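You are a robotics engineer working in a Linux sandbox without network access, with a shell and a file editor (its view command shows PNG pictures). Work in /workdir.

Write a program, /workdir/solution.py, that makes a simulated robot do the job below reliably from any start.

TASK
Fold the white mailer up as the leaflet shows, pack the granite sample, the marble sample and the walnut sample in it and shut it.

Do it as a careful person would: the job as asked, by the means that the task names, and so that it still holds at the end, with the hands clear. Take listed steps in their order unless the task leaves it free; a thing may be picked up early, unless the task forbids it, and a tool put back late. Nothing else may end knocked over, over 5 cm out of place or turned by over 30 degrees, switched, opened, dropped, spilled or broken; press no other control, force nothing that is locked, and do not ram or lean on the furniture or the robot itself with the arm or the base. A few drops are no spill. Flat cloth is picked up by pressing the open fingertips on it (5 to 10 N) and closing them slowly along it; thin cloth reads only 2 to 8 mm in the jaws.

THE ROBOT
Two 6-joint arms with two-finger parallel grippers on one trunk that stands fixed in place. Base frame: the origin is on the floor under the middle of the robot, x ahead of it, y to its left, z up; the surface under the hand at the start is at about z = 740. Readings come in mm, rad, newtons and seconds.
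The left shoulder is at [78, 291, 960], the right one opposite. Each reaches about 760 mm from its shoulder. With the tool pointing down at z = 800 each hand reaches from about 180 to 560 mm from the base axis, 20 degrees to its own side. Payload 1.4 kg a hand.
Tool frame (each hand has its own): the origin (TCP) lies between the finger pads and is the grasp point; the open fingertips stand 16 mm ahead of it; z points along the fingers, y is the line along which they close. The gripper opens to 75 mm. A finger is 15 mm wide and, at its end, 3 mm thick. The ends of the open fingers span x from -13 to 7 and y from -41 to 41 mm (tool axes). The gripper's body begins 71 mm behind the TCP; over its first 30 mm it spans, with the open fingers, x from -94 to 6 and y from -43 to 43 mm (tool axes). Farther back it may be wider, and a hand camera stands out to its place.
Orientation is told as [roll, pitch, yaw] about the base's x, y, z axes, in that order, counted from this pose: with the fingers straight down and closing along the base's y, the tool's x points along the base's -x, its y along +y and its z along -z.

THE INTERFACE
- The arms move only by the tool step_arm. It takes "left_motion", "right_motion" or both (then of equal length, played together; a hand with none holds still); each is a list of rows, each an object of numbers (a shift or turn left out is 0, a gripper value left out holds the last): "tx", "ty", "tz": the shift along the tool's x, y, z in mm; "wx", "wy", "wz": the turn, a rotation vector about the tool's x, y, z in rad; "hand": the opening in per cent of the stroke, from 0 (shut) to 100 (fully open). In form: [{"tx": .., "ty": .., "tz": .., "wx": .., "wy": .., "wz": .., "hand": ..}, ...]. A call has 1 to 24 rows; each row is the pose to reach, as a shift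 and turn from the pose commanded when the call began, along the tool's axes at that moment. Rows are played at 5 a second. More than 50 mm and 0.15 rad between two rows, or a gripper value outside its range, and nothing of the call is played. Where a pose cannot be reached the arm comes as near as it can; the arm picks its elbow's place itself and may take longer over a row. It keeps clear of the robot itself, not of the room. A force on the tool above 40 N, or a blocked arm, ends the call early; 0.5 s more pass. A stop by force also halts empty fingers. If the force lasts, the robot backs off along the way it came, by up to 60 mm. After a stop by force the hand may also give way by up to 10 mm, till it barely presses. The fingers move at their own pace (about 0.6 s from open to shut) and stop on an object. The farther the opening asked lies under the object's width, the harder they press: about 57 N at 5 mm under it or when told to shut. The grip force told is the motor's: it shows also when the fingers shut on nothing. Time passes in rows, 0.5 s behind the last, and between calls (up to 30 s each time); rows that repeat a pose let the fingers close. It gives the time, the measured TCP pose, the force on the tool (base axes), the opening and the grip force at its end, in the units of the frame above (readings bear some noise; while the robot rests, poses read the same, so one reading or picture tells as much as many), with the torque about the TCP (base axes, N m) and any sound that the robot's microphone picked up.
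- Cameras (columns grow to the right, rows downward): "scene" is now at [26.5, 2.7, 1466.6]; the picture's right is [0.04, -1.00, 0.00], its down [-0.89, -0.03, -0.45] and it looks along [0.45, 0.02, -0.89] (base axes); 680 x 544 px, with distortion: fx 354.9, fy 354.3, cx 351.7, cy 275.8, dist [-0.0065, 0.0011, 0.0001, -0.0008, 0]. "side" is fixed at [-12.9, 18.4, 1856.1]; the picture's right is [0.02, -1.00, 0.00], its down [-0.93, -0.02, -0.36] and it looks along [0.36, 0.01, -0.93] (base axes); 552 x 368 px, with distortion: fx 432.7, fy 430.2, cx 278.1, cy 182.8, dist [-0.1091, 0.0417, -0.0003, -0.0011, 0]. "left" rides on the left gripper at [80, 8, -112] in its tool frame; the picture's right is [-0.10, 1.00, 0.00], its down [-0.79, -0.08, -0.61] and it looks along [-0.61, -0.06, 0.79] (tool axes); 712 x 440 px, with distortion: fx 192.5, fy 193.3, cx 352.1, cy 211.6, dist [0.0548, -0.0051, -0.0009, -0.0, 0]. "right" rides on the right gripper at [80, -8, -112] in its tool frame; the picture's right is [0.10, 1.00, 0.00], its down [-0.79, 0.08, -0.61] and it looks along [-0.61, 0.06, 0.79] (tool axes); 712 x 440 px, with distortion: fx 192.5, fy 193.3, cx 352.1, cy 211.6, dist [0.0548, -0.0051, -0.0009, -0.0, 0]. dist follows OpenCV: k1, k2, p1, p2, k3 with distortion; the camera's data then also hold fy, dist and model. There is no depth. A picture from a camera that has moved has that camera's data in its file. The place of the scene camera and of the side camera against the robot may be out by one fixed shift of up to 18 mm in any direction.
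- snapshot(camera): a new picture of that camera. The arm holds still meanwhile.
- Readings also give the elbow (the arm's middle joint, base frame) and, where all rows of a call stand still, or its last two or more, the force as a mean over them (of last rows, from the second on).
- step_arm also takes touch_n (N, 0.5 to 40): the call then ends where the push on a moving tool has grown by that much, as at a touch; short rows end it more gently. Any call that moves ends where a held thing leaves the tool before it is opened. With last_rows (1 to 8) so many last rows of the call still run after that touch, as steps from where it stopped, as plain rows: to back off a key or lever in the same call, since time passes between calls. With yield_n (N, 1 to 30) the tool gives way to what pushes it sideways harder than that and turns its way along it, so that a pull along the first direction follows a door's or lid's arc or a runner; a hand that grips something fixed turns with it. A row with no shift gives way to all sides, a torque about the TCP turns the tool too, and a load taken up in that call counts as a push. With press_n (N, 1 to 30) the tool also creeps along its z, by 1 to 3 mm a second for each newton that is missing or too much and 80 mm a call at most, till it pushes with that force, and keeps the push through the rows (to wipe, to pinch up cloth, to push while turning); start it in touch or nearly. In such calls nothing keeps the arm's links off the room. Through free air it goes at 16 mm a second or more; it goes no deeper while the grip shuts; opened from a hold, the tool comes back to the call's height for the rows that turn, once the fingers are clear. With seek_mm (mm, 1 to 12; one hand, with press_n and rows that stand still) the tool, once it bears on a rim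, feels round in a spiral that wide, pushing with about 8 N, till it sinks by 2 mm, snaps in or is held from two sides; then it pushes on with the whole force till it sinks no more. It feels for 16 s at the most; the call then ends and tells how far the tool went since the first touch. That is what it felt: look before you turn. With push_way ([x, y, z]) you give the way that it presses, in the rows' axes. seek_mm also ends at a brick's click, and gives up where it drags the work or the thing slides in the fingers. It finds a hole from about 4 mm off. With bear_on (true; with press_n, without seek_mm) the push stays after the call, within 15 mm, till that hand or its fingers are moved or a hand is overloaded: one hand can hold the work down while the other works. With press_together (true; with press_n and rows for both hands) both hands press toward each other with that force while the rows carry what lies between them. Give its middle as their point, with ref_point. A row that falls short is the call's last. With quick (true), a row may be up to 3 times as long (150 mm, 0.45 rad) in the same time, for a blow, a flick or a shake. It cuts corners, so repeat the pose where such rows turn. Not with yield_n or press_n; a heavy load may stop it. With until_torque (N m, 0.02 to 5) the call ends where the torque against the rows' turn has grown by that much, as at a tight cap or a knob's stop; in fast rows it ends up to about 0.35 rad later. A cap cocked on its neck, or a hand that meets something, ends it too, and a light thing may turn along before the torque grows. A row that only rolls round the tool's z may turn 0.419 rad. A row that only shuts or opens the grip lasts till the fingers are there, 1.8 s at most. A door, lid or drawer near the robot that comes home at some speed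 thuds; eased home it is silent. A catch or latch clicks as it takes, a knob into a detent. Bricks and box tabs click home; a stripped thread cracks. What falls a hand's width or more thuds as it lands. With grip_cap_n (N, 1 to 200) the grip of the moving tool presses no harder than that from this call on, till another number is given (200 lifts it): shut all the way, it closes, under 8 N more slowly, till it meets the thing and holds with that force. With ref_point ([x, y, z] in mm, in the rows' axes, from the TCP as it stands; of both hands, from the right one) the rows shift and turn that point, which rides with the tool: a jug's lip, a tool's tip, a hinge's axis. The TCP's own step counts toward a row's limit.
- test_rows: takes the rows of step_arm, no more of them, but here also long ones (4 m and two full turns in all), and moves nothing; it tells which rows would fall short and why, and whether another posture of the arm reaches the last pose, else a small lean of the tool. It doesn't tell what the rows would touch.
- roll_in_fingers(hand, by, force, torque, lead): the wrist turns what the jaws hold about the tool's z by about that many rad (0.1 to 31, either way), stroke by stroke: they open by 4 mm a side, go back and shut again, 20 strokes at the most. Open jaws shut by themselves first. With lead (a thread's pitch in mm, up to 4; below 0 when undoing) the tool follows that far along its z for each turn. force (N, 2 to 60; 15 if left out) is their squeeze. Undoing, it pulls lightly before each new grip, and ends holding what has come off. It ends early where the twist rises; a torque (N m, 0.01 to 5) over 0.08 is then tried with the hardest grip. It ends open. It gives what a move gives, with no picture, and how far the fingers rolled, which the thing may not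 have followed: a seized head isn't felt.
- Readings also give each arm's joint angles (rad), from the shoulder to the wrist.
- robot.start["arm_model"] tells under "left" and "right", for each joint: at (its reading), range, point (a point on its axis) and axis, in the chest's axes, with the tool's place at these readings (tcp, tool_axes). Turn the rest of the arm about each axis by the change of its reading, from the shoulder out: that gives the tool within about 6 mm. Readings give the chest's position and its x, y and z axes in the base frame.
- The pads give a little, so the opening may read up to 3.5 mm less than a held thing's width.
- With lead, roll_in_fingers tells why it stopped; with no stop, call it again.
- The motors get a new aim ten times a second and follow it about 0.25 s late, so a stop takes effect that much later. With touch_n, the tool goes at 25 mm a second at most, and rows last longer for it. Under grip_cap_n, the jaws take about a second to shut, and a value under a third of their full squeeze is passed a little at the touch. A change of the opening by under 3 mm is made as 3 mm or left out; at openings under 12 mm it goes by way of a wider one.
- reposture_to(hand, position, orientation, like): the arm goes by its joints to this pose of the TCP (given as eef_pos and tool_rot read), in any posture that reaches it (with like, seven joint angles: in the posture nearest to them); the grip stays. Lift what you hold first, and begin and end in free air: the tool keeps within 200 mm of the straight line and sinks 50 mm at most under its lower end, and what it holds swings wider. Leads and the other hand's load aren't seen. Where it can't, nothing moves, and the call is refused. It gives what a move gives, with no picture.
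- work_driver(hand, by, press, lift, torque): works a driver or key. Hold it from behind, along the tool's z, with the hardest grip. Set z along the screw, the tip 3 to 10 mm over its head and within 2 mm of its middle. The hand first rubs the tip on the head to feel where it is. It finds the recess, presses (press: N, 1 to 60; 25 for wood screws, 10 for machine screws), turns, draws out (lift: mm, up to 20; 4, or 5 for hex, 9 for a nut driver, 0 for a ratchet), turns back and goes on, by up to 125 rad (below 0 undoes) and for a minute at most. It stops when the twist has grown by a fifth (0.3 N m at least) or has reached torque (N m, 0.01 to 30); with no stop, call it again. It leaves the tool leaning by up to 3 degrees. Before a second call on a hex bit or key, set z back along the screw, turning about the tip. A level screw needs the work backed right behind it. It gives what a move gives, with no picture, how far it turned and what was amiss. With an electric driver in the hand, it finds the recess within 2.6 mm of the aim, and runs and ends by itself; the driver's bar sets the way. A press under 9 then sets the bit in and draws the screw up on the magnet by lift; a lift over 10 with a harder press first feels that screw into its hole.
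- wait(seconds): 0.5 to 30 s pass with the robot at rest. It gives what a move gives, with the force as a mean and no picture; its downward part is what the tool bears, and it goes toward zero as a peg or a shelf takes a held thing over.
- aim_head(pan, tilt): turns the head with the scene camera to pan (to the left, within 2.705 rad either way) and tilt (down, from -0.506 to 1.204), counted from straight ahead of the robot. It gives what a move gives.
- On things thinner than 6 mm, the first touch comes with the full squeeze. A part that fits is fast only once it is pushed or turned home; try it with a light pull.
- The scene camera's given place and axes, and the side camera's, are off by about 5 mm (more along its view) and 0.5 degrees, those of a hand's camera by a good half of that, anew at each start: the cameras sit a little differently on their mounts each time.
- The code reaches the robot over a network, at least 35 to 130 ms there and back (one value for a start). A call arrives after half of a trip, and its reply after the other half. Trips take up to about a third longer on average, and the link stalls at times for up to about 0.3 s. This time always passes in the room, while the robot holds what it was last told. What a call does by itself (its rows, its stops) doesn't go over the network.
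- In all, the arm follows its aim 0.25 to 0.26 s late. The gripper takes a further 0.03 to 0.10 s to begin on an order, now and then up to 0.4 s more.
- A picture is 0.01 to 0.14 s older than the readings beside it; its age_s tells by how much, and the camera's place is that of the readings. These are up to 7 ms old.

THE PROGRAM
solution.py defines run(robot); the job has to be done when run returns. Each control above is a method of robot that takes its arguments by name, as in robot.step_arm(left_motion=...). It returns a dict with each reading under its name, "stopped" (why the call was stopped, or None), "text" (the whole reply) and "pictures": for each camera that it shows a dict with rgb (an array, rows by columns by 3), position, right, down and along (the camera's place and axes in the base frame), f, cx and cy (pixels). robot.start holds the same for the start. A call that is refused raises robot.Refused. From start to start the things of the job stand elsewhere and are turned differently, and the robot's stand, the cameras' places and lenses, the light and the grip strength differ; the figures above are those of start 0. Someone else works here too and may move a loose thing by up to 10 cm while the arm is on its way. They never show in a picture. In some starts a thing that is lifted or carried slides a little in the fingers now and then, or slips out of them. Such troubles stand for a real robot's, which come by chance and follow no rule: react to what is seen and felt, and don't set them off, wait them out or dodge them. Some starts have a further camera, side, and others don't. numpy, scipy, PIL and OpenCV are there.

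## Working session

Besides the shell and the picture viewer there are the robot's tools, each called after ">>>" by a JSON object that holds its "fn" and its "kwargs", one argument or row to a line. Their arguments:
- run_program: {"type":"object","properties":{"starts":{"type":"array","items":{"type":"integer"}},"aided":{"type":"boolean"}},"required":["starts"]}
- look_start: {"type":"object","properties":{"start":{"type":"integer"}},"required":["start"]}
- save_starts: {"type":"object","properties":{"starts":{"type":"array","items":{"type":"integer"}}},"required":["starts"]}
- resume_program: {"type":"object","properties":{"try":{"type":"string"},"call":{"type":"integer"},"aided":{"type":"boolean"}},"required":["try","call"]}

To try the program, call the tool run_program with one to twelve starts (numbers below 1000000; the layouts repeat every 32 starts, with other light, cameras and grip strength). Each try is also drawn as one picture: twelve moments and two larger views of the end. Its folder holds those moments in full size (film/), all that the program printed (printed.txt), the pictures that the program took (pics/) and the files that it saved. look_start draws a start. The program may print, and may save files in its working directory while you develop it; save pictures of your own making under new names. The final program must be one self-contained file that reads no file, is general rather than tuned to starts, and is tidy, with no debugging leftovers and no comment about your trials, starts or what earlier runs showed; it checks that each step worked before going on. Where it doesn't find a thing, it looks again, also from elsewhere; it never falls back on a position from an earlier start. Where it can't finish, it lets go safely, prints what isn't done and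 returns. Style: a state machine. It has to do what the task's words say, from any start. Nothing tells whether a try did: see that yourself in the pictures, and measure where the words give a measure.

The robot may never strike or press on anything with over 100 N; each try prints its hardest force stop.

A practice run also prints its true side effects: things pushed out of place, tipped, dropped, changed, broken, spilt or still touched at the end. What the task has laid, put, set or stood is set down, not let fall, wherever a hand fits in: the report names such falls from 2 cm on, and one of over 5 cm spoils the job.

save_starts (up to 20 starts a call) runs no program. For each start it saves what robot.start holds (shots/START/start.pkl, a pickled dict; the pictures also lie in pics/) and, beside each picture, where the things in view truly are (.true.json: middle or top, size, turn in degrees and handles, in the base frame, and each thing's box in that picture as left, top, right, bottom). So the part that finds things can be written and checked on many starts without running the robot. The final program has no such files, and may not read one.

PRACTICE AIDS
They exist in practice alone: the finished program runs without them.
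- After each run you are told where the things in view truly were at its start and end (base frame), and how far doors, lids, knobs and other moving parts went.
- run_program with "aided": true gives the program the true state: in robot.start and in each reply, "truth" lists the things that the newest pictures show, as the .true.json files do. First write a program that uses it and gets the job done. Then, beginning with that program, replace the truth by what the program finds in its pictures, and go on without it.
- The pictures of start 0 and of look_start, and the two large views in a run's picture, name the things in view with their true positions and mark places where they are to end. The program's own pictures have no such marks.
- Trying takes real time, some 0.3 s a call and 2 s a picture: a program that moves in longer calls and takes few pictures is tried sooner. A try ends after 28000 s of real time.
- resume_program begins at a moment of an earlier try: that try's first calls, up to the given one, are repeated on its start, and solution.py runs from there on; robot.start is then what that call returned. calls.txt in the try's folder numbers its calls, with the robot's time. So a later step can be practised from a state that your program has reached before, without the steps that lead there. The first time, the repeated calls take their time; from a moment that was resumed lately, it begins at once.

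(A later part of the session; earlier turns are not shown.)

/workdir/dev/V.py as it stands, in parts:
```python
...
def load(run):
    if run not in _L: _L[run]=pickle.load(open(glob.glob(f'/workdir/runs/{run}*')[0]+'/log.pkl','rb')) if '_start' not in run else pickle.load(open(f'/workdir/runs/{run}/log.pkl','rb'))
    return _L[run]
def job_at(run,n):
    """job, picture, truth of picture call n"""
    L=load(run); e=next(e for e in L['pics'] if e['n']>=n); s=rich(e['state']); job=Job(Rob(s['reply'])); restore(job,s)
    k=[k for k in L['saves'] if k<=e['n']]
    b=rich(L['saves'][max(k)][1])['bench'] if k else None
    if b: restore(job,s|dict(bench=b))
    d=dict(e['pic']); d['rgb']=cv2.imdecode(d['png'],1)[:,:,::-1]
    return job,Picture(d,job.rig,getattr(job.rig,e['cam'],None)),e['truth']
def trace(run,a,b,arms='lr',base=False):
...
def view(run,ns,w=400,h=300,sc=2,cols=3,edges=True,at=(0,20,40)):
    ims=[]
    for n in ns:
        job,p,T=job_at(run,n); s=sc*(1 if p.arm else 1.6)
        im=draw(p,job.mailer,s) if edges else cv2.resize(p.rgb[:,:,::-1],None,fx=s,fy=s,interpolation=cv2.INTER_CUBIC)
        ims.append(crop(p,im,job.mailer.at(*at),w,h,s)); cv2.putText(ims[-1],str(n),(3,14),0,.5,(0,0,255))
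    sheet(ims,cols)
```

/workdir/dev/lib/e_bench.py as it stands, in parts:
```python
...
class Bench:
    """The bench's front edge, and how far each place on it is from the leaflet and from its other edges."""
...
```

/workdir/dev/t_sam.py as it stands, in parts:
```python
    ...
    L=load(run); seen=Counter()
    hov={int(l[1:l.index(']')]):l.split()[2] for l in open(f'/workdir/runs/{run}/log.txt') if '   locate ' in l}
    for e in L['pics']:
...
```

```bash
cd /workdir/dev; python3 -c "
exec(open('V.py').read())
for run,a,b in (('073_start51',88,99),('073_start51',254,265),('073_start38',207,218)):
    print(run); trace(run,a,b,'lr',True)
" | cut -c1-200
```

```text
073_start51
88 l aim[288.4 170.9  58.5] at[288.  170.   59.2] F[0 1 1] g0 r aim[ 240.  -206.8   58.5] at[ 239.9 -206.6   58.3] F[ 4  0 -2] g0
90 l aim[288.4 170.9  11.5] at[288.  170.7  12. ] F[0 1 4] g0 r aim[ 240.  -206.8   11.5] at[ 240.5 -206.5   11.4] F[-1 -1  3] g0
91 l aim[288.4 170.9   7.5] at[288.1 170.    4.1] F[-3  2 14] g0 r aim[ 240.  -206.8    7.5] at[ 240.5 -206.8    5.7] F[-1 -2 12] g0
92 l aim[287.  140.    7.5] at[294.1 123.5   4.8] F[-3  6 12] g0 r aim[ 340.  -237.     7.5] at[ 366.9 -236.1    9. ] F[-3  1  1] g0
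93 l aim[287.  140.    7.5] at[294.  124.6   5.1] F[ 1 -1  8] g0 r aim[ 340.  -237.     7.5] at[ 360.4 -237.3    6.1] F[ 4  0 -1] g0
94 l aim[287.  140.    7.5] at[293.4 124.    4.7] F[ 2  3 12] g0 r aim[ 340.  -237.     7.5] at[ 361.4 -236.8    5.1] F[-2 -1  2] g0
95 l aim[287.  140.    7.5] at[293.4 124.    4.8] F[ 1  2 10] g0 r aim[ 340.  -237.     7.5] at[ 362.1 -236.6    3.6] F[-2 -1  2] g0
96 l aim[279.3 142.7  52.3] at[279.3 142.7  52.3] F[ 0  0 -2] g0 r aim[ 340.  -237.    63.5] at[ 333.4 -236.3   53.4] F[ 0  1 -4] g0
97 l aim[279.3 142.7  52.3] at[279.2 142.6  52.1] F[ 0 -1 -1] g0 r aim[ 333.4 -236.1   53.3] at[ 333.4 -236.1   53.3] F[ 0 -1 -3] g0
98 l aim[279.3 142.7  52.3] at[279.2 142.6  52.1] F[ 0  0 -1] g0 r aim[ 333.4 -236.1   53.3] at[ 333.3 -236.3   53.1] F[0 0 0] g0
99 l aim[332. 225. 130.] at[331.5 225.1 129.6] F[ 1  0 -2] g0 r aim[ 332. -245.  130.] at[ 332.4 -244.2  128.9] F[ 1  0 -1] g0
073_start51
254 l aim[280.8 142.4  58.5] at[281.1 142.2  58.5] F[0 0 2] g0 r aim[ 308.1 -237.4   58.5] at[ 307.8 -238.3   58.8] F[0 0 1] g0
256 l aim[280.8 142.4  11.5] at[280.8 142.2  11.8] F[-1  1  2] g0 r aim[ 308.1 -237.4   11.5] at[ 307.8 -238.5   11.7] F[ 0 -1  2] g0
257 l aim[280.8 142.4   7.5] at[280.4 141.1   4.2] F[-2  2 12] g0 r aim[ 308.1 -237.4    7.5] at[ 307.7 -237.6    5.2] F[ 0 -2 13] g0
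258 l aim[287.  140.    7.5] at[316.4 122.9   6.7] F[-2  2  1] g0 r aim[ 340.  -237.     7.5] at[ 368.  -233.     5.8] F[-8  0 12] g0
259 l aim[287.  140.    7.5] at[313.9 126.5   5.8] F[ 3 -2  0] g0 r aim[ 340.  -237.     7.5] at[ 367.7 -233.6    5.8] F[1 2 7] g0
260 l aim[287.  140.    7.5] at[313.2 126.7   5.2] F[-1  0  6] g0 r aim[ 340.  -237.     7.5] at[ 367.5 -233.9    5.6] F[-1  0 10] g0
261 l aim[287.  140.    7.5] at[313.  126.3   4.4] F[-6  3 14] g0 r aim[ 340.  -237.     7.5] at[ 367.6 -234.6    5.5] F[-3  2 13] g0
262 l aim[281.3 143.2  48.8] at[281.3 143.2  48.8] F[ 2  0 -3] g0 r aim[ 340.  -237.    63.5] at[ 333.4 -240.8   51.8] F[ 1  2 -3] g0
263 l aim[281.3 143.2  48.8] at[281.6 143.8  48.9] F[ 1 -1  1] g0 r aim[ 333.5 -240.8   51.7] at[ 333.5 -240.8   51.7] F[ 1  0 -1] g0
264 l aim[281.3 143.2  48.8] at[281.5 143.8  48.9] F[2 0 1] g0 r aim[ 333.5 -240.8   51.7] at[ 333.3 -240.6   51.4] F[ 0  0 -1] g0
265 l aim[332. 225. 130.] at[331.6 225.1 129.4] F[ 5  0 -1] g0 r aim[ 332. -245.  130.] at[ 332.1 -244.6  129.8] F[ 1  0 -2] g0
073_start38
207 l aim[318.1 214.   58.5] at[317.7 215.   58.8] F[-1  0 -2] g0 r aim[ 299.8 -166.3   58.5] at[ 299.3 -165.9   59.2] F[1 0 0] g0
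209 l aim[318.1 214.   11.5] at[318.1 214.4  11.9] F[0 1 3] g0 r aim[ 299.8 -166.3   11.5] at[ 298.9 -165.5   11.6] F[ 0 -1  2] g0
210 l aim[318.1 214.    7.5] at[317.9 213.6   5.7] F[-4  1 11] g0 r aim[ 299.8 -166.3    7.5] at[ 299.3 -165.     2.1] F[-3 -1 12] g0
211 l aim[358.5 217.    7.5] at[377.9 212.8   5.7] F[-8  2 16] g0 r aim[ 305.5 -160.     7.5] at[ 327.3 -141.8    3.2] F[-3 -3  4] g0
212 l aim[358.5 217.    7.5] at[377.9 213.9   6.4] F[ 0 -2 11] g0 r aim[ 305.5 -160.     7.5] at[ 327.8 -143.8    3.5] F[4 2 0] g0
213 l aim[358.5 217.    7.5] at[377.7 214.2   6.5] F[-1 -2  9] g0 r aim[ 305.5 -160.     7.5] at[ 327.2 -143.6    2.8] F[-1 -1 10] g0
214 l aim[358.5 217.    7.5] at[377.8 214.4   6.2] F[-6 -2 11] g0 r aim[ 305.5 -160.     7.5] at[ 327.3 -143.5    2.5] F[-3 -1 13] g0
215 l aim[351.5 221.   53.4] at[351.5 221.   53.4] F[ 0 -1 -3] g0 r aim[ 305.5 -160.    63.5] at[ 298.2 -161.8   47.7] F[ 0  0 -2] g0
216 l aim[351.5 221.   53.4] at[351.3 220.7  53.2] F[1 0 0] g0 r aim[ 298.2 -161.8   47.7] at[ 298.2 -161.8   47.7] F[ 0  0 -1] g0
217 l aim[351.5 221.   53.4] at[351.3 220.8  53.2] F[0 0 0] g0 r aim[ 298.2 -161.8   47.7] at[ 298.1 -161.6   47.6] F[ 0  0 -1] g0
218 l aim[350.5 225.  130. ] at[349.8 224.6 128.9] F[ 2  0 -1] g0 r aim[ 350.5 -245.   130. ] at[ 350.8 -245.1  129.5] F[ 0  0 -2] g0
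```

```bash
cd /workdir/dev; python3 -c "
exec(open('V.py').read())
for run,a,b in (('073_start41',222,239),('073_start41',336,350),('073_start52',0,0)):
    print(run); trace(run,a,b,'r')
L=load('073_start52'); n=[k for k,v in L['saves'].items() if v[0]=='front wall'][0]; trace('073_start52',n+12,n+30,'r')
" | cut -c1-200; grep -c "slipped" ../runs/0{64,73}_start*/log.txt | tr '\n' ' ' | sed 's/..\/runs\///g; s/\/log.txt//g'
```

```text
073_start41
223 r aim[  32.7 -116.6   10.6] at[  32.7 -116.7   10. ] F[ 1 -1  1] g28
225 r aim[  32.7 -116.6    2.6] at[  31.9 -120.9   -1.7] F[0 1 2] g28
227 r aim[  32.7 -106.6   -1.7] at[  33.6 -114.6   -2.7] F[ -4 -11  17] g28
229 r aim[  32.7 -106.6   -1.7] at[  32.6 -113.9   -1.3] F[  1 -11   6] g28
231 r aim[  32.7 -106.6   -1.7] at[  33.1 -113.6   -2.6] F[ -4 -13  19] g28
233 r aim[  32.7 -106.6   -1.7] at[  32.6 -111.9   -1.2] F[  2 -18   6] g29
235 r aim[  32.7 -101.5   22.4] at[ 18.6 -54.8  33.9] F[-1  0 -2] g28
237 r aim[  32.7 -101.5   22.4] at[ 18.5 -54.5  34.1] F[-1 -1 -2] g28
238 r aim[  32.7 -123.9   68.9] at[  32.8 -123.3   67.6] F[-2  3  0] g28
073_start41
337 r aim[  32.1 -106.6   -1.4] at[  32.  -112.5   -2.6] F[  1 -19  18] g28
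339 r aim[  32.1 -106.6   -1.4] at[  31.4 -110.9   -0.5] F[  3 -19   0] g29
341 r aim[  32.1 -101.4   22.7] at[ 16.6 -49.   37.9] F[-1 -1 -2] g28
343 r aim[  32.1 -101.4   22.7] at[ 16.5 -48.8  38.2] F[-1  0 -1] g28
344 r aim[  32.1 -123.8   68.9] at[  33.1 -124.1   68.7] F[-1  0 -4] g28
348 r aim[  81.5 -116.8   63.4] at[  81.5 -117.4   62.9] F[-3  2 -2] g28
350 r aim[  81.5 -116.8   13.4] at[  81.3 -116.1   14.8] F[-1  0  2] g28
073_start52
157 r aim[  32.7 -117.2   10.6] at[  32.3 -117.2   12.2] F[2 0 1] g28
159 r aim[  32.7 -117.2   10.6] at[  32.7 -117.5   10.7] F[-1  1  1] g28
161 r aim[  32.7 -117.2    2.6] at[  33.  -118.8    2.2] F[ 1  0 12] g28
163 r aim[  32.7 -107.2    2.2] at[  34.3 -114.5    1.7] F[-3 -8 19] g29
165 r aim[  32.7 -107.2    2.2] at[  33.8 -107.6    3.5] F[  1 -10   6] g29
167 r aim[  32.7 -107.2    2.2] at[  34.1 -107.     2.3] F[  2 -13  18] g29
169 r aim[  32.7 -107.2    2.2] at[  33.6 -105.5    4.3] F[ -2 -12   4] g29
171 r aim[  32.7 -102.1   26.3] at[  33.6 -102.2   24.1] F[  4 -15  -2] g29
173 r aim[  32.7 -102.1   26.3] at[  33.6 -102.    24.4] F[  1 -13  -2] g29
174 r aim[  32.7 -124.5   68.9] at[  33.3 -124.6   66.6] F[ 0  1 -3] g28
064_start10:1 064_start12:0 064_start13:0 064_start14:0 064_start2:0 064_start21:0 064_start5:0 064_start9:0 073_start37:0 073_start38:0 073_start41:2 073_start47:0 073_start48:0 073_start50:0 073_start51:0 073_start52:0 
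```

```bash
cd /workdir/dev; sed -n '1,50p' lib/e_bench.py; python3 -c "
exec(open('V.py').read())
for run in ('073_start41','064_start9','073_start52','073_start38','073_start47','073_start48'):
    L=load(run); ns=[k for k,v in L['saves'].items() if v[0] in('front wall','place mailer')]; job,p,T=job_at(run,ns[-1]-2); c=T['white mailer']['centre']
    print(run,job.bench.front,job.station.pose,job.mailer.pose,c,job.rig.head_terms[:3], 'again',Bench(p,job.mailer).front if not p.arm else p.arm.name)
view('073_start41',[218,219,345,346],edges=False,at=(33,-120,0),w=300,h=240,cols=4)
"
```

```text
# ---------------------------------------------------------------- the bench and the samples

SAMPLES = "granite", "marble", "walnut"
SAMPLE_CORNERS = vec(*[(x, y, z) for x in (-40, 40) for y in (-22, 22) for z in (0, 18)])
CELL = 5.0
MAP_X, MAP_Y = np.arange(50, 1000, CELL), np.arange(-750, 750, CELL)


def ramp(values, low, high):
    return np.clip((values - low) / (high - low), 0, 1).astype(np.float32)


def covered(picture, mailer, grid, margin, within=np.inf):
    """Which points of a grid are in line with the mailer (or, within 1, behind it), with a margin of so many cells."""
    depth = card_depth(mailer.frames(), picture.place, grid.reshape(-1, 3)).min(0).reshape(grid.shape[:2])
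    return cv2.dilate((depth < within).astype(np.uint8), np.ones((2 * margin + 1,) * 2)) > 0


def tints(picture, mailer, grid):
    """How much darker, bluer and greener than the bench's wood a picture is at the points of a grid."""
    middle = table_grid(np.arange(320, 620, 12.0), np.arange(-480, 480, 12.0))
    bare = picture.shows(middle) & ~covered(picture, mailer, middle, 1)
    colours = picture.from_above(picture.logs, middle)[bare if bare.sum() > 20 else ...].reshape(-1, 3)
    blueness = colours[:, 2] - colours[:, 0]
    wood = np.median(colours[blueness < np.percentile(blueness, 15) + 0.17], axis=0)
    red, green, blue = np.moveaxis(picture.from_above(picture.logs, grid) - wood, -1, 0)
    return -green, blue - red, green - red


class Bench:
    """The bench's front edge, and how far each place on it is from the leaflet and from its other edges."""

    def __init__(self, picture, mailer):
        grid = table_grid(MAP_X, MAP_Y)
        dark, blue, _ = tints(picture, mailer, grid)
        seen = picture.shows(grid) & ~covered(picture, mailer, grid, 3)
        wood = (blue < 0.16) & (dark < 0.55)
        middle = seen & (np.abs(grid[..., 1]) < 450)
        share = (middle & wood & (dark < 0.4)).sum(1) / np.maximum(middle.sum(1), 1)
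        self.front = MAP_X[np.argmax(np.cumsum((0.5 - share) * (MAP_X < 420)))] + CELL / 2
        other = (seen & ~wood & (grid[..., 0] > self.front + 10)).astype(np.uint8)
        other = cv2.morphologyEx(cv2.medianBlur(other, 3), cv2.MORPH_OPEN, np.ones((13, 13)))
        self.distances = cv2.distanceTransform(1 - other, cv2.DIST_L2, 5) * CELL

    def room(self, points):
        cells = np.clip((points[..., :2] - [MAP_X[0], MAP_Y[0]]) / CELL + 0.5, 0, vec(*self.distances.shape) - 1)
        return self.distances[cells[..., 0].astype(int), cells[..., 1].astype(int)]

073_start41 292.5 [435.5 -25.  -90. ] [437.2 -25.2 -90.8] [432.0, -29.0, 741.0] [13.9 -1.9 -0.7] again 302.5
064_start9 297.5 [382. -10. -90.] [382. -10. -90.] [362.0, -34.0, 742.0] [10.5  5.3  2.2] again 307.5
073_start52 302.5 [382. -10. -90.] [382. -10. -90.] [403.0, -7.0, 742.0] [-0.9  6.8  5.4] again 297.5
073_start38 257.5 [400.5 -10.  -90. ] [400.5 -10.  -90. ] [369.0, -16.0, 742.0] [-5.7 -7.8 -3.5] again 257.5
073_start47 247.5 [390.5 -25.  -90. ] [383.  -30.3 269. ] [389.0, -30.0, 742.0] [-7.5 -1.9 -6.7] again 242.5
073_start48 257.5 [400.5 -10.  -90. ] [400.2  -9.9 -89.7] [401.0, -13.0, 742.0] [-3.   0.4  0.8] again 247.5
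```

View /workdir/view/a.png

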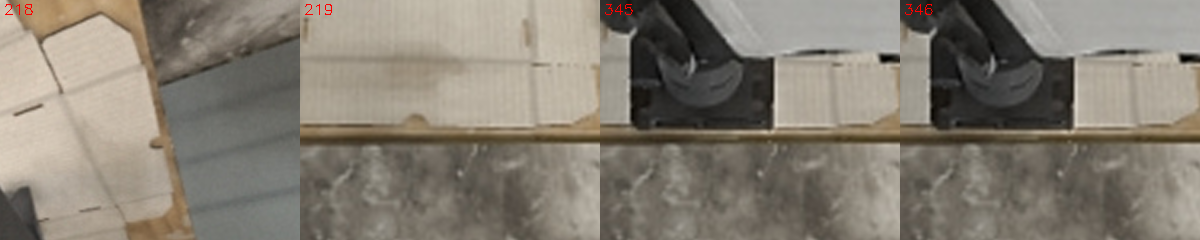

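```bash
cd /workdir/dev; wc -l lib/*.py; cat lib/g_carry.py
```

```text
   249 lib/a_kin.py
   135 lib/b_rig.py
   121 lib/c_box.py
   331 lib/d_see.py
   121 lib/e_bench.py
   594 lib/f_fold.py
   278 lib/g_carry.py
   273 lib/h_job.py
   119 lib/x_dev.py
  2221 total


# ---------------------------------------------------------------- sliding things over the bench

PIVOT = vec(0, 60, 0)
OUTLINE = EDGE_PLACE[EDGE_CUT][::4] * [1, 1, 0]
CORNER_SPOTS = [(X, Y, 3.5) for X, Y in both_halves([(92, -112), (150, -95), (227, -42), (227, 42), (150, 95),
                                                     (138, 200), (72, 286)])]


def driven(way, force):
    """The steps of a way, pulling against the friction that pressing with that force brings."""
    return [step._replace(push=0.6 * force * unit(after.p - before.p))
            for before, step, after in zip(way[:1] + way, way, way[1:] + way[-1:])]


def slide(rig, ways, force):
    """Presses fingertips on a thing and draws it along. Each arm's way is a list of steps on the thing's top."""
    rig.move(*[(arm, lifted(way[0], 8)) for arm, way in ways.items()], speed=15)
    rig.settle(*ways, tolerance=1.5)
    rig.move(*[(arm, [lifted(way[0], 4)] * 8) for arm, way in ways.items()], press_n=force)
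    rig.move(*[(arm, [lifted(step, 4) for step in driven(way, force)]) for arm, way in ways.items()],
             speed=50, press_n=force)
    rig.settle(*ways, tolerance=3, press_n=force)
    rig.move(*[(arm, [lifted(way[-1], height) for height in (4, 20, 60)]) for arm, way in ways.items()], speed=15)
    rig.anchor(*ways)


def outline(mailer):
    """Points round the part of the mailer that lies on the bench."""
    turns, shifts = mailer.frames()
    panels = EDGE_PANEL[EDGE_CUT][::4]
    return np.einsum("nij,nj->ni", turns[panels], OUTLINE) + shifts[panels]


def choose_station(bench, mailer):
    """Where the mailer is worked on: lid away from the robot, with bench under the finger that lifts the front wall."""
    x = max(382, bench.front + (143 if mailer.folds["front"] < 45 else 78))
    places = [Mailer(x, y, -90) for y in range(-10, -61, -5)]
    return max(places, key=lambda place: min(bench.room(outline(place)).min(), 25) + place.pose[1] / 10)


def stations_between(corners, spacing):
    """Poses (x, y of the pivot, yaw) along straight legs through the corners."""
    poses = [corners[0]]
    for a, b in zip(corners, corners[1:]):
        count = math.ceil((np.linalg.norm((b - a)[:2]) + 2 * abs(b - a)[2]) / spacing)
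        poses += [a + (b - a) * k / count for k in range(1, count + 1)]
    return np.array(poses)


def swept(poses, points):
    """Base-frame places of points (from the pivot, in the mailer's axes) at each of these poses."""
    turned = np.exp(1j * np.radians(poses[:, 2:])) * (points[:, 0] + 1j * points[:, 1])
    return np.stack([turned.real + poses[:, :1], turned.imag + poses[:, 1:2]], -1)


def plan_route(job):
    """The mailer's poses on its way to the station, turning where there is room for it."""
    mailer, bench = job.mailer, job.bench
    start, goal = (vec(*place.at(*PIVOT)[:2], place.pose[2]) for place in (mailer, job.station))
    points, spin = mailer.local(outline(mailer)) - PIVOT, wrap(goal[2] - start[2])
    samples = vec(*[sample.p[:2] for sample in job.samples.values()]).reshape(-1, 2)

    def cost(corners):
        poses = stations_between(corners, 30)
        rim = swept(poses, points)
        middle = swept(poses, vec(0, 15, 0)[None] - PIVOT)[:, 0]
        harm = (3 * np.maximum(20 - bench.room(rim).min(1), 0) + np.maximum(170 - rim[..., 0].min(1), 0)
                + np.maximum(max(bench.front + 100, 320) - middle[:, 0], 0) + np.maximum(middle[:, 0] - 500, 0) / 2)
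        in_the_way = cdist(samples, rim.reshape(-1, 2)).min(1) < 65
        return harm.sum() + 10 * len(poses) + 25 * in_the_way.sum() + 20 * len(corners)

    routes = []
    for end in (start[2] + spin, start[2] + spin - math.copysign(360, spin))[:1 + (abs(spin) > 110)]:
        routes.append([start, vec(*goal[:2], end)])
        for x in range(400, 561, 20) if abs(spin) > 10 else ():
            for y in range(-220, 101, 20):
                routes += [[start, vec(x, y, start[2]), vec(x, y, end), vec(*goal[:2], end)],
                           [start, vec(x, y, (start[2] + end) / 2), vec(*goal[:2], end)]]
    return [Mailer(*(pose[:2] - (turn(EZ, pose[2]) @ PIVOT)[:2]), pose[2], mailer.folds)
            for pose in stations_between(min(routes, key=cost), 8)]


def drag_ways(job, route):
    """For each arm, the steps of a fingertip that rides on the mailer, as far as can be from the other's; or None."""
    def way(arm, spot, places):
        axes = tool_axes((0.1, -0.35 * arm.side, -1), (-0.4, arm.side, 0))
        return [arm.leaned(Step(place.at(*spot), axes), 55) for place in places]

    def usable(arm, steps):
        return all(step.p[0] > job.bench.front + 12 and math.dist(step.p, arm.base) < 570
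                   and arm.reaches(step) and arm.reaches(lifted(step, 55)) for step in steps + driven(steps, 8))

    def runway(spot):
        """How far the fingertip can slip ahead before it drops off the card."""
        ahead = unit(keys[0].local(keys[1].at(*spot)) - spot)
        return 5 * np.cumprod(panel_at(spot + ahead * np.arange(5, 85, 5)[:, None]) >= 0).sum()

    keys, options = [route[round(k)] for k in np.linspace(0, len(route) - 1, 5)], []
    for arm in job.rig.arms:
        if max(job.fold("front"), job.fold("back")) < 15:
            spots = CORNER_SPOTS
        elif job.fold(arm.name + " outer") > 30:
            spots = [(-105 * arm.side, -15, 68)]
        else:
            spots = [(-X * arm.side, Y, 5) for X in (229, 160) for Y in (-30, 30)]
        options.append([spot for spot in spots if usable(arm, way(arm, spot, keys))])
    pairs = [(left, right) for left in options[0] for right in options[1]
             if min((place.at(*left) - place.at(*right))[1] for place in keys) > 190]
    if pairs:
        pair = max(pairs, key=lambda spots: math.dist(*spots) + 2 * min(map(runway, spots)))
        return {arm: way(arm, spot, route) for arm, spot in zip(job.rig.arms, pair)}


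def drag_mailer(job, again):
    """Draws the mailer along its route with both hands, as far as they can go without letting go."""
    route = plan_route(job)
    spins = np.abs([place.pose[2] - route[0].pose[2] for place in route])
    route = route[:(spins <= spins[-1] / math.ceil(spins[-1] / 70 + 1e-6) + 1).sum()]
    while not (ways := drag_ways(job, route)):
        if len(route) < 4:
            raise Trouble("the mailer is out of reach")
        route = route[:len(route) * 2 // 3]
    job.rig.swing(*[(arm, lifted(way[0], 55)) for arm, way in ways.items()])
    job.confirm()
    slide(job.rig, ways, 7 + min(again, 6) / 2)
    job.mailer = route[-1]
    job.stand_back()


# ---------------------------------------------------------------- samples

# Areas (X from, to, Y from, to, in the mailer's axes) where the hands work close over the bench.
WORK_AREAS = (-300, 300, -150, 110), (-190, 190, 110, 320), (0, 290, 170, 310)
SLOTS = -51, 0, 51


def arm_for(job, sample):
    return job.rig.left if sample.p[1] > job.mailer.pose[1] else job.rig.right


def sample_grip(sample, end, grip, height=0.0):
    """The fingers across a sample, leaning toward one end of it, where the camera is."""
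    along = end * vec(cosd(sample.yaw), sind(sample.yaw), 0)
    return Step(sample.p + along * 8 + EZ * (8 + height), tool_axes(-along * sind(25) - EZ * cosd(25), along), grip)


def end_to_grip(arm, sample):
    """The end from which the arm can take the sample, or None."""
    ends = [end for end in (1, -1)
            if all(arm.reaches(sample_grip(sample, end, 0, height), 0.15) for height in (0, 50))]
    return max(ends, key=lambda end: joint_room(arm.solve(sample_grip(sample, end, 0))), default=None)


def free_room(job, route, points):
    """How far points on the bench are from the mailer's route and from where the hands will work."""
    room = cdist(points[:, :2], np.vstack([outline(place) for place in route[::3] + route[-1:]])[:, :2]).min(1) - 15
    for x in {job.station.pose[0], max(382, job.bench.front + 78)}:
        X, Y, _ = Mailer(x, *job.station.pose[1:]).local(points).T
        for left, right, near, far in WORK_AREAS:
            room = np.minimum(room, np.maximum.reduce([left - X, X - right, near - Y, Y - far]))
    return room


def samples_in_the_way(job):
    route = plan_route(job)
    return [kind for kind, sample in job.samples.items()
            if free_room(job, route, sample.p + SAMPLE_CORNERS @ turn(EZ, sample.yaw).T).min() < 0]


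def parking_place(job, kind, route):
    """A free place, well within reach, that the sample can be drawn to in a straight line; and how good it is."""
    sample, bench = job.samples[kind], job.bench
    arm = arm_for(job, sample)
    places = table_grid(np.arange(350, 600, 10.0), np.arange(200, 471, 10.0) * arm.side).reshape(-1, 3)
    ways = sample.p + (places - sample.p) * np.linspace(0.15, 1, 10)[:, None, None]
    others = vec(job.mailer.origin, *[other.p for name, other in job.samples.items() if name != kind])
    reach = np.linalg.norm(places - arm.base, axis=1)
    lacks = [60 - free_room(job, route, places), 70 - bench.room(ways).min(0), bench.front + 60 - places[:, 0],
             105 - cdist(places, others).min(1), reach - 450,
             75 - cdist(ways.reshape(-1, 3), others).min(1).reshape(10, -1).min(0),
             45 - cdist(ways.reshape(-1, 3), outline(job.mailer)).min(1).reshape(10, -1).min(0)]
    cost = np.maximum(lacks, 0).sum(0) + np.linalg.norm(places - sample.p, axis=1) / 20
    return places[cost.argmin()], cost.min()


def approach(job, arm, kind, hover):
    """Brings the hand over a sample, and looks at it from there till it lies where it is thought to."""
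    for look in range(4):
        before = job.samples[kind]
        job.rig.swing((arm, hover(before)))
        sample, sure = locate_sample([job.rig.picture(arm)], job.mailer, kind, before.p, 36)
        if sure < 0.35:
            break
        job.samples[kind] = sample
        if look and np.linalg.norm(sample.p - before.p) < 5 and abs(wrap(2 * (sample.yaw - before.yaw))) < 20:
            return sample
    del job.samples[kind]
    raise Trouble(f"the {kind} sample is not where it was")


def draw_sample(job, kind, place):
    """Draws a sample to a place with the fingertips on its top."""
    arm = arm_for(job, job.samples[kind])

    def way_from(sample):
        line = np.linspace(sample.p, place, math.ceil(np.linalg.norm(place - sample.p) / 8) + 2) + 19 * EZ
        for roll in (0, 45, -45, 90, -90, 110, -110):
            upright = [Step(p, tool_axes(-EZ, turn(EZ, roll) @ (arm.base - p))) for p in line]
            way = [arm.leaned(step, 55) for step in driven(upright, 8)]
            free = [step._replace(push=np.zeros(3)) for step in way]
            in_view = (free[0].p + free[0].R @ vec(80, 0, -128))[0] > 340 - 0.8 * sample.p[0]
            ends = [free[0], lifted(free[0], 55), lifted(free[-1], 55)]
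            if in_view and all(arm.reaches(step, 0.03) for step in way + ends):
                return free
        raise Trouble(f"the {kind} sample is out of reach")

    sample = approach(job, arm, kind, lambda seen: lifted(way_from(seen)[0], 55))
    slide(job.rig, {arm: way_from(sample)}, 8)
    job.samples[kind] = sample._replace(p=place)
    job.samples[kind], sure = locate_sample([job.rig.picture(arm)], job.mailer, kind, place, 50)
    if sure < 0.35:
        del job.samples[kind]


def clear_bench(job, again):
    """Draws one of the samples out of the way."""
    route = plan_route(job)
    choices = {kind: parking_place(job, kind, route) for kind in samples_in_the_way(job)}
    kind = min(choices, key=lambda name: choices[name][1])
    draw_sample(job, kind, choices[kind][0])
    job.stand_back()


def pack_sample(job, kind, again):
    """Sets a sample down in its third of the box; one that can't be gripped where it lies is drawn nearer first."""
    rig, arm = job.rig, arm_for(job, job.samples[kind])
    end = end_to_grip(arm, job.samples[kind])
    if end is None:
        draw_sample(job, kind, parking_place(job, kind, [job.mailer])[0])
        return job.stand_back()
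    facing = sample_grip(job.samples[kind], end, 0).R[:, 0]
    slot = max(SLOTS, key=lambda X: min([50] + [abs(X - place[0]) for place in job.packed.values()]))
    feeling = {} if all(place[0] in SLOTS for place in job.packed.values()) else {"touch_n": 14}

    def taking(sample, grip, height=0.0):
        return sample_grip(sample, np.sign(facing @ turn(EZ, sample.yaw) @ EX), grip, height)

    def setting(X, Y, grip, height=0.0):
        return sample_grip(Sample(job.mailer.at(X, Y, 3), job.mailer.pose[2] + 90), -1, grip, height)

    sample = approach(job, arm, kind, lambda seen: taking(seen, 75, 50))
    rig.move((arm, taking(sample, 68, 18)), speed=12)
    rig.settle(arm)
    rig.move((arm, taking(sample, 68)), speed=6)
    rig.settle(arm)
    rig.move((arm, [taking(sample, 0)] * 5), grip_cap_n=200)
    del job.samples[kind]
    if not 39 < arm.gap < 48:
        raise Trouble(f"the {kind} sample is not in the fingers")
    rig.carrying, beside = True, -220 * arm.side
    rig.move((arm, taking(sample, 0, 42)), speed=12)
    rig.swing((arm, setting(beside, -15, 0, 42)))
    rig.move((arm, [setting(beside, -15, 0, 85), setting(slot, -10, 0, 85)]), speed=18)
    job.confirm()
    rig.move((arm, [setting(slot, 4, 0, 70), setting(slot, 4, 0, 26)]), speed=12)
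    rig.settle(arm)
    rig.move((arm, [setting(slot, 4, 0), setting(slot, 4, 0)._replace(push=-4 * EZ)]), speed=4, **feeling)
    if not 39 < arm.gap < 48:
        raise Trouble(f"the {kind} sample has left the fingers")
    rig.carrying = False
    rig.move((arm, [arm.aim._replace(grip=52, push=np.zeros(3))] * 3
              + [setting(slot, 4, 52, 25), setting(slot, -10, 52, 80)]), speed=10)
    if locate_sample([rig.picture(arm), rig.picture()], job.mailer, kind, job.mailer.at(slot, 4, 3), 20)[1] > 0.25:
        job.packed[kind] = vec(slot, 4, 3)
    rig.move((arm, setting(beside, -15, 52, 90)))
    job.stand_back()
```

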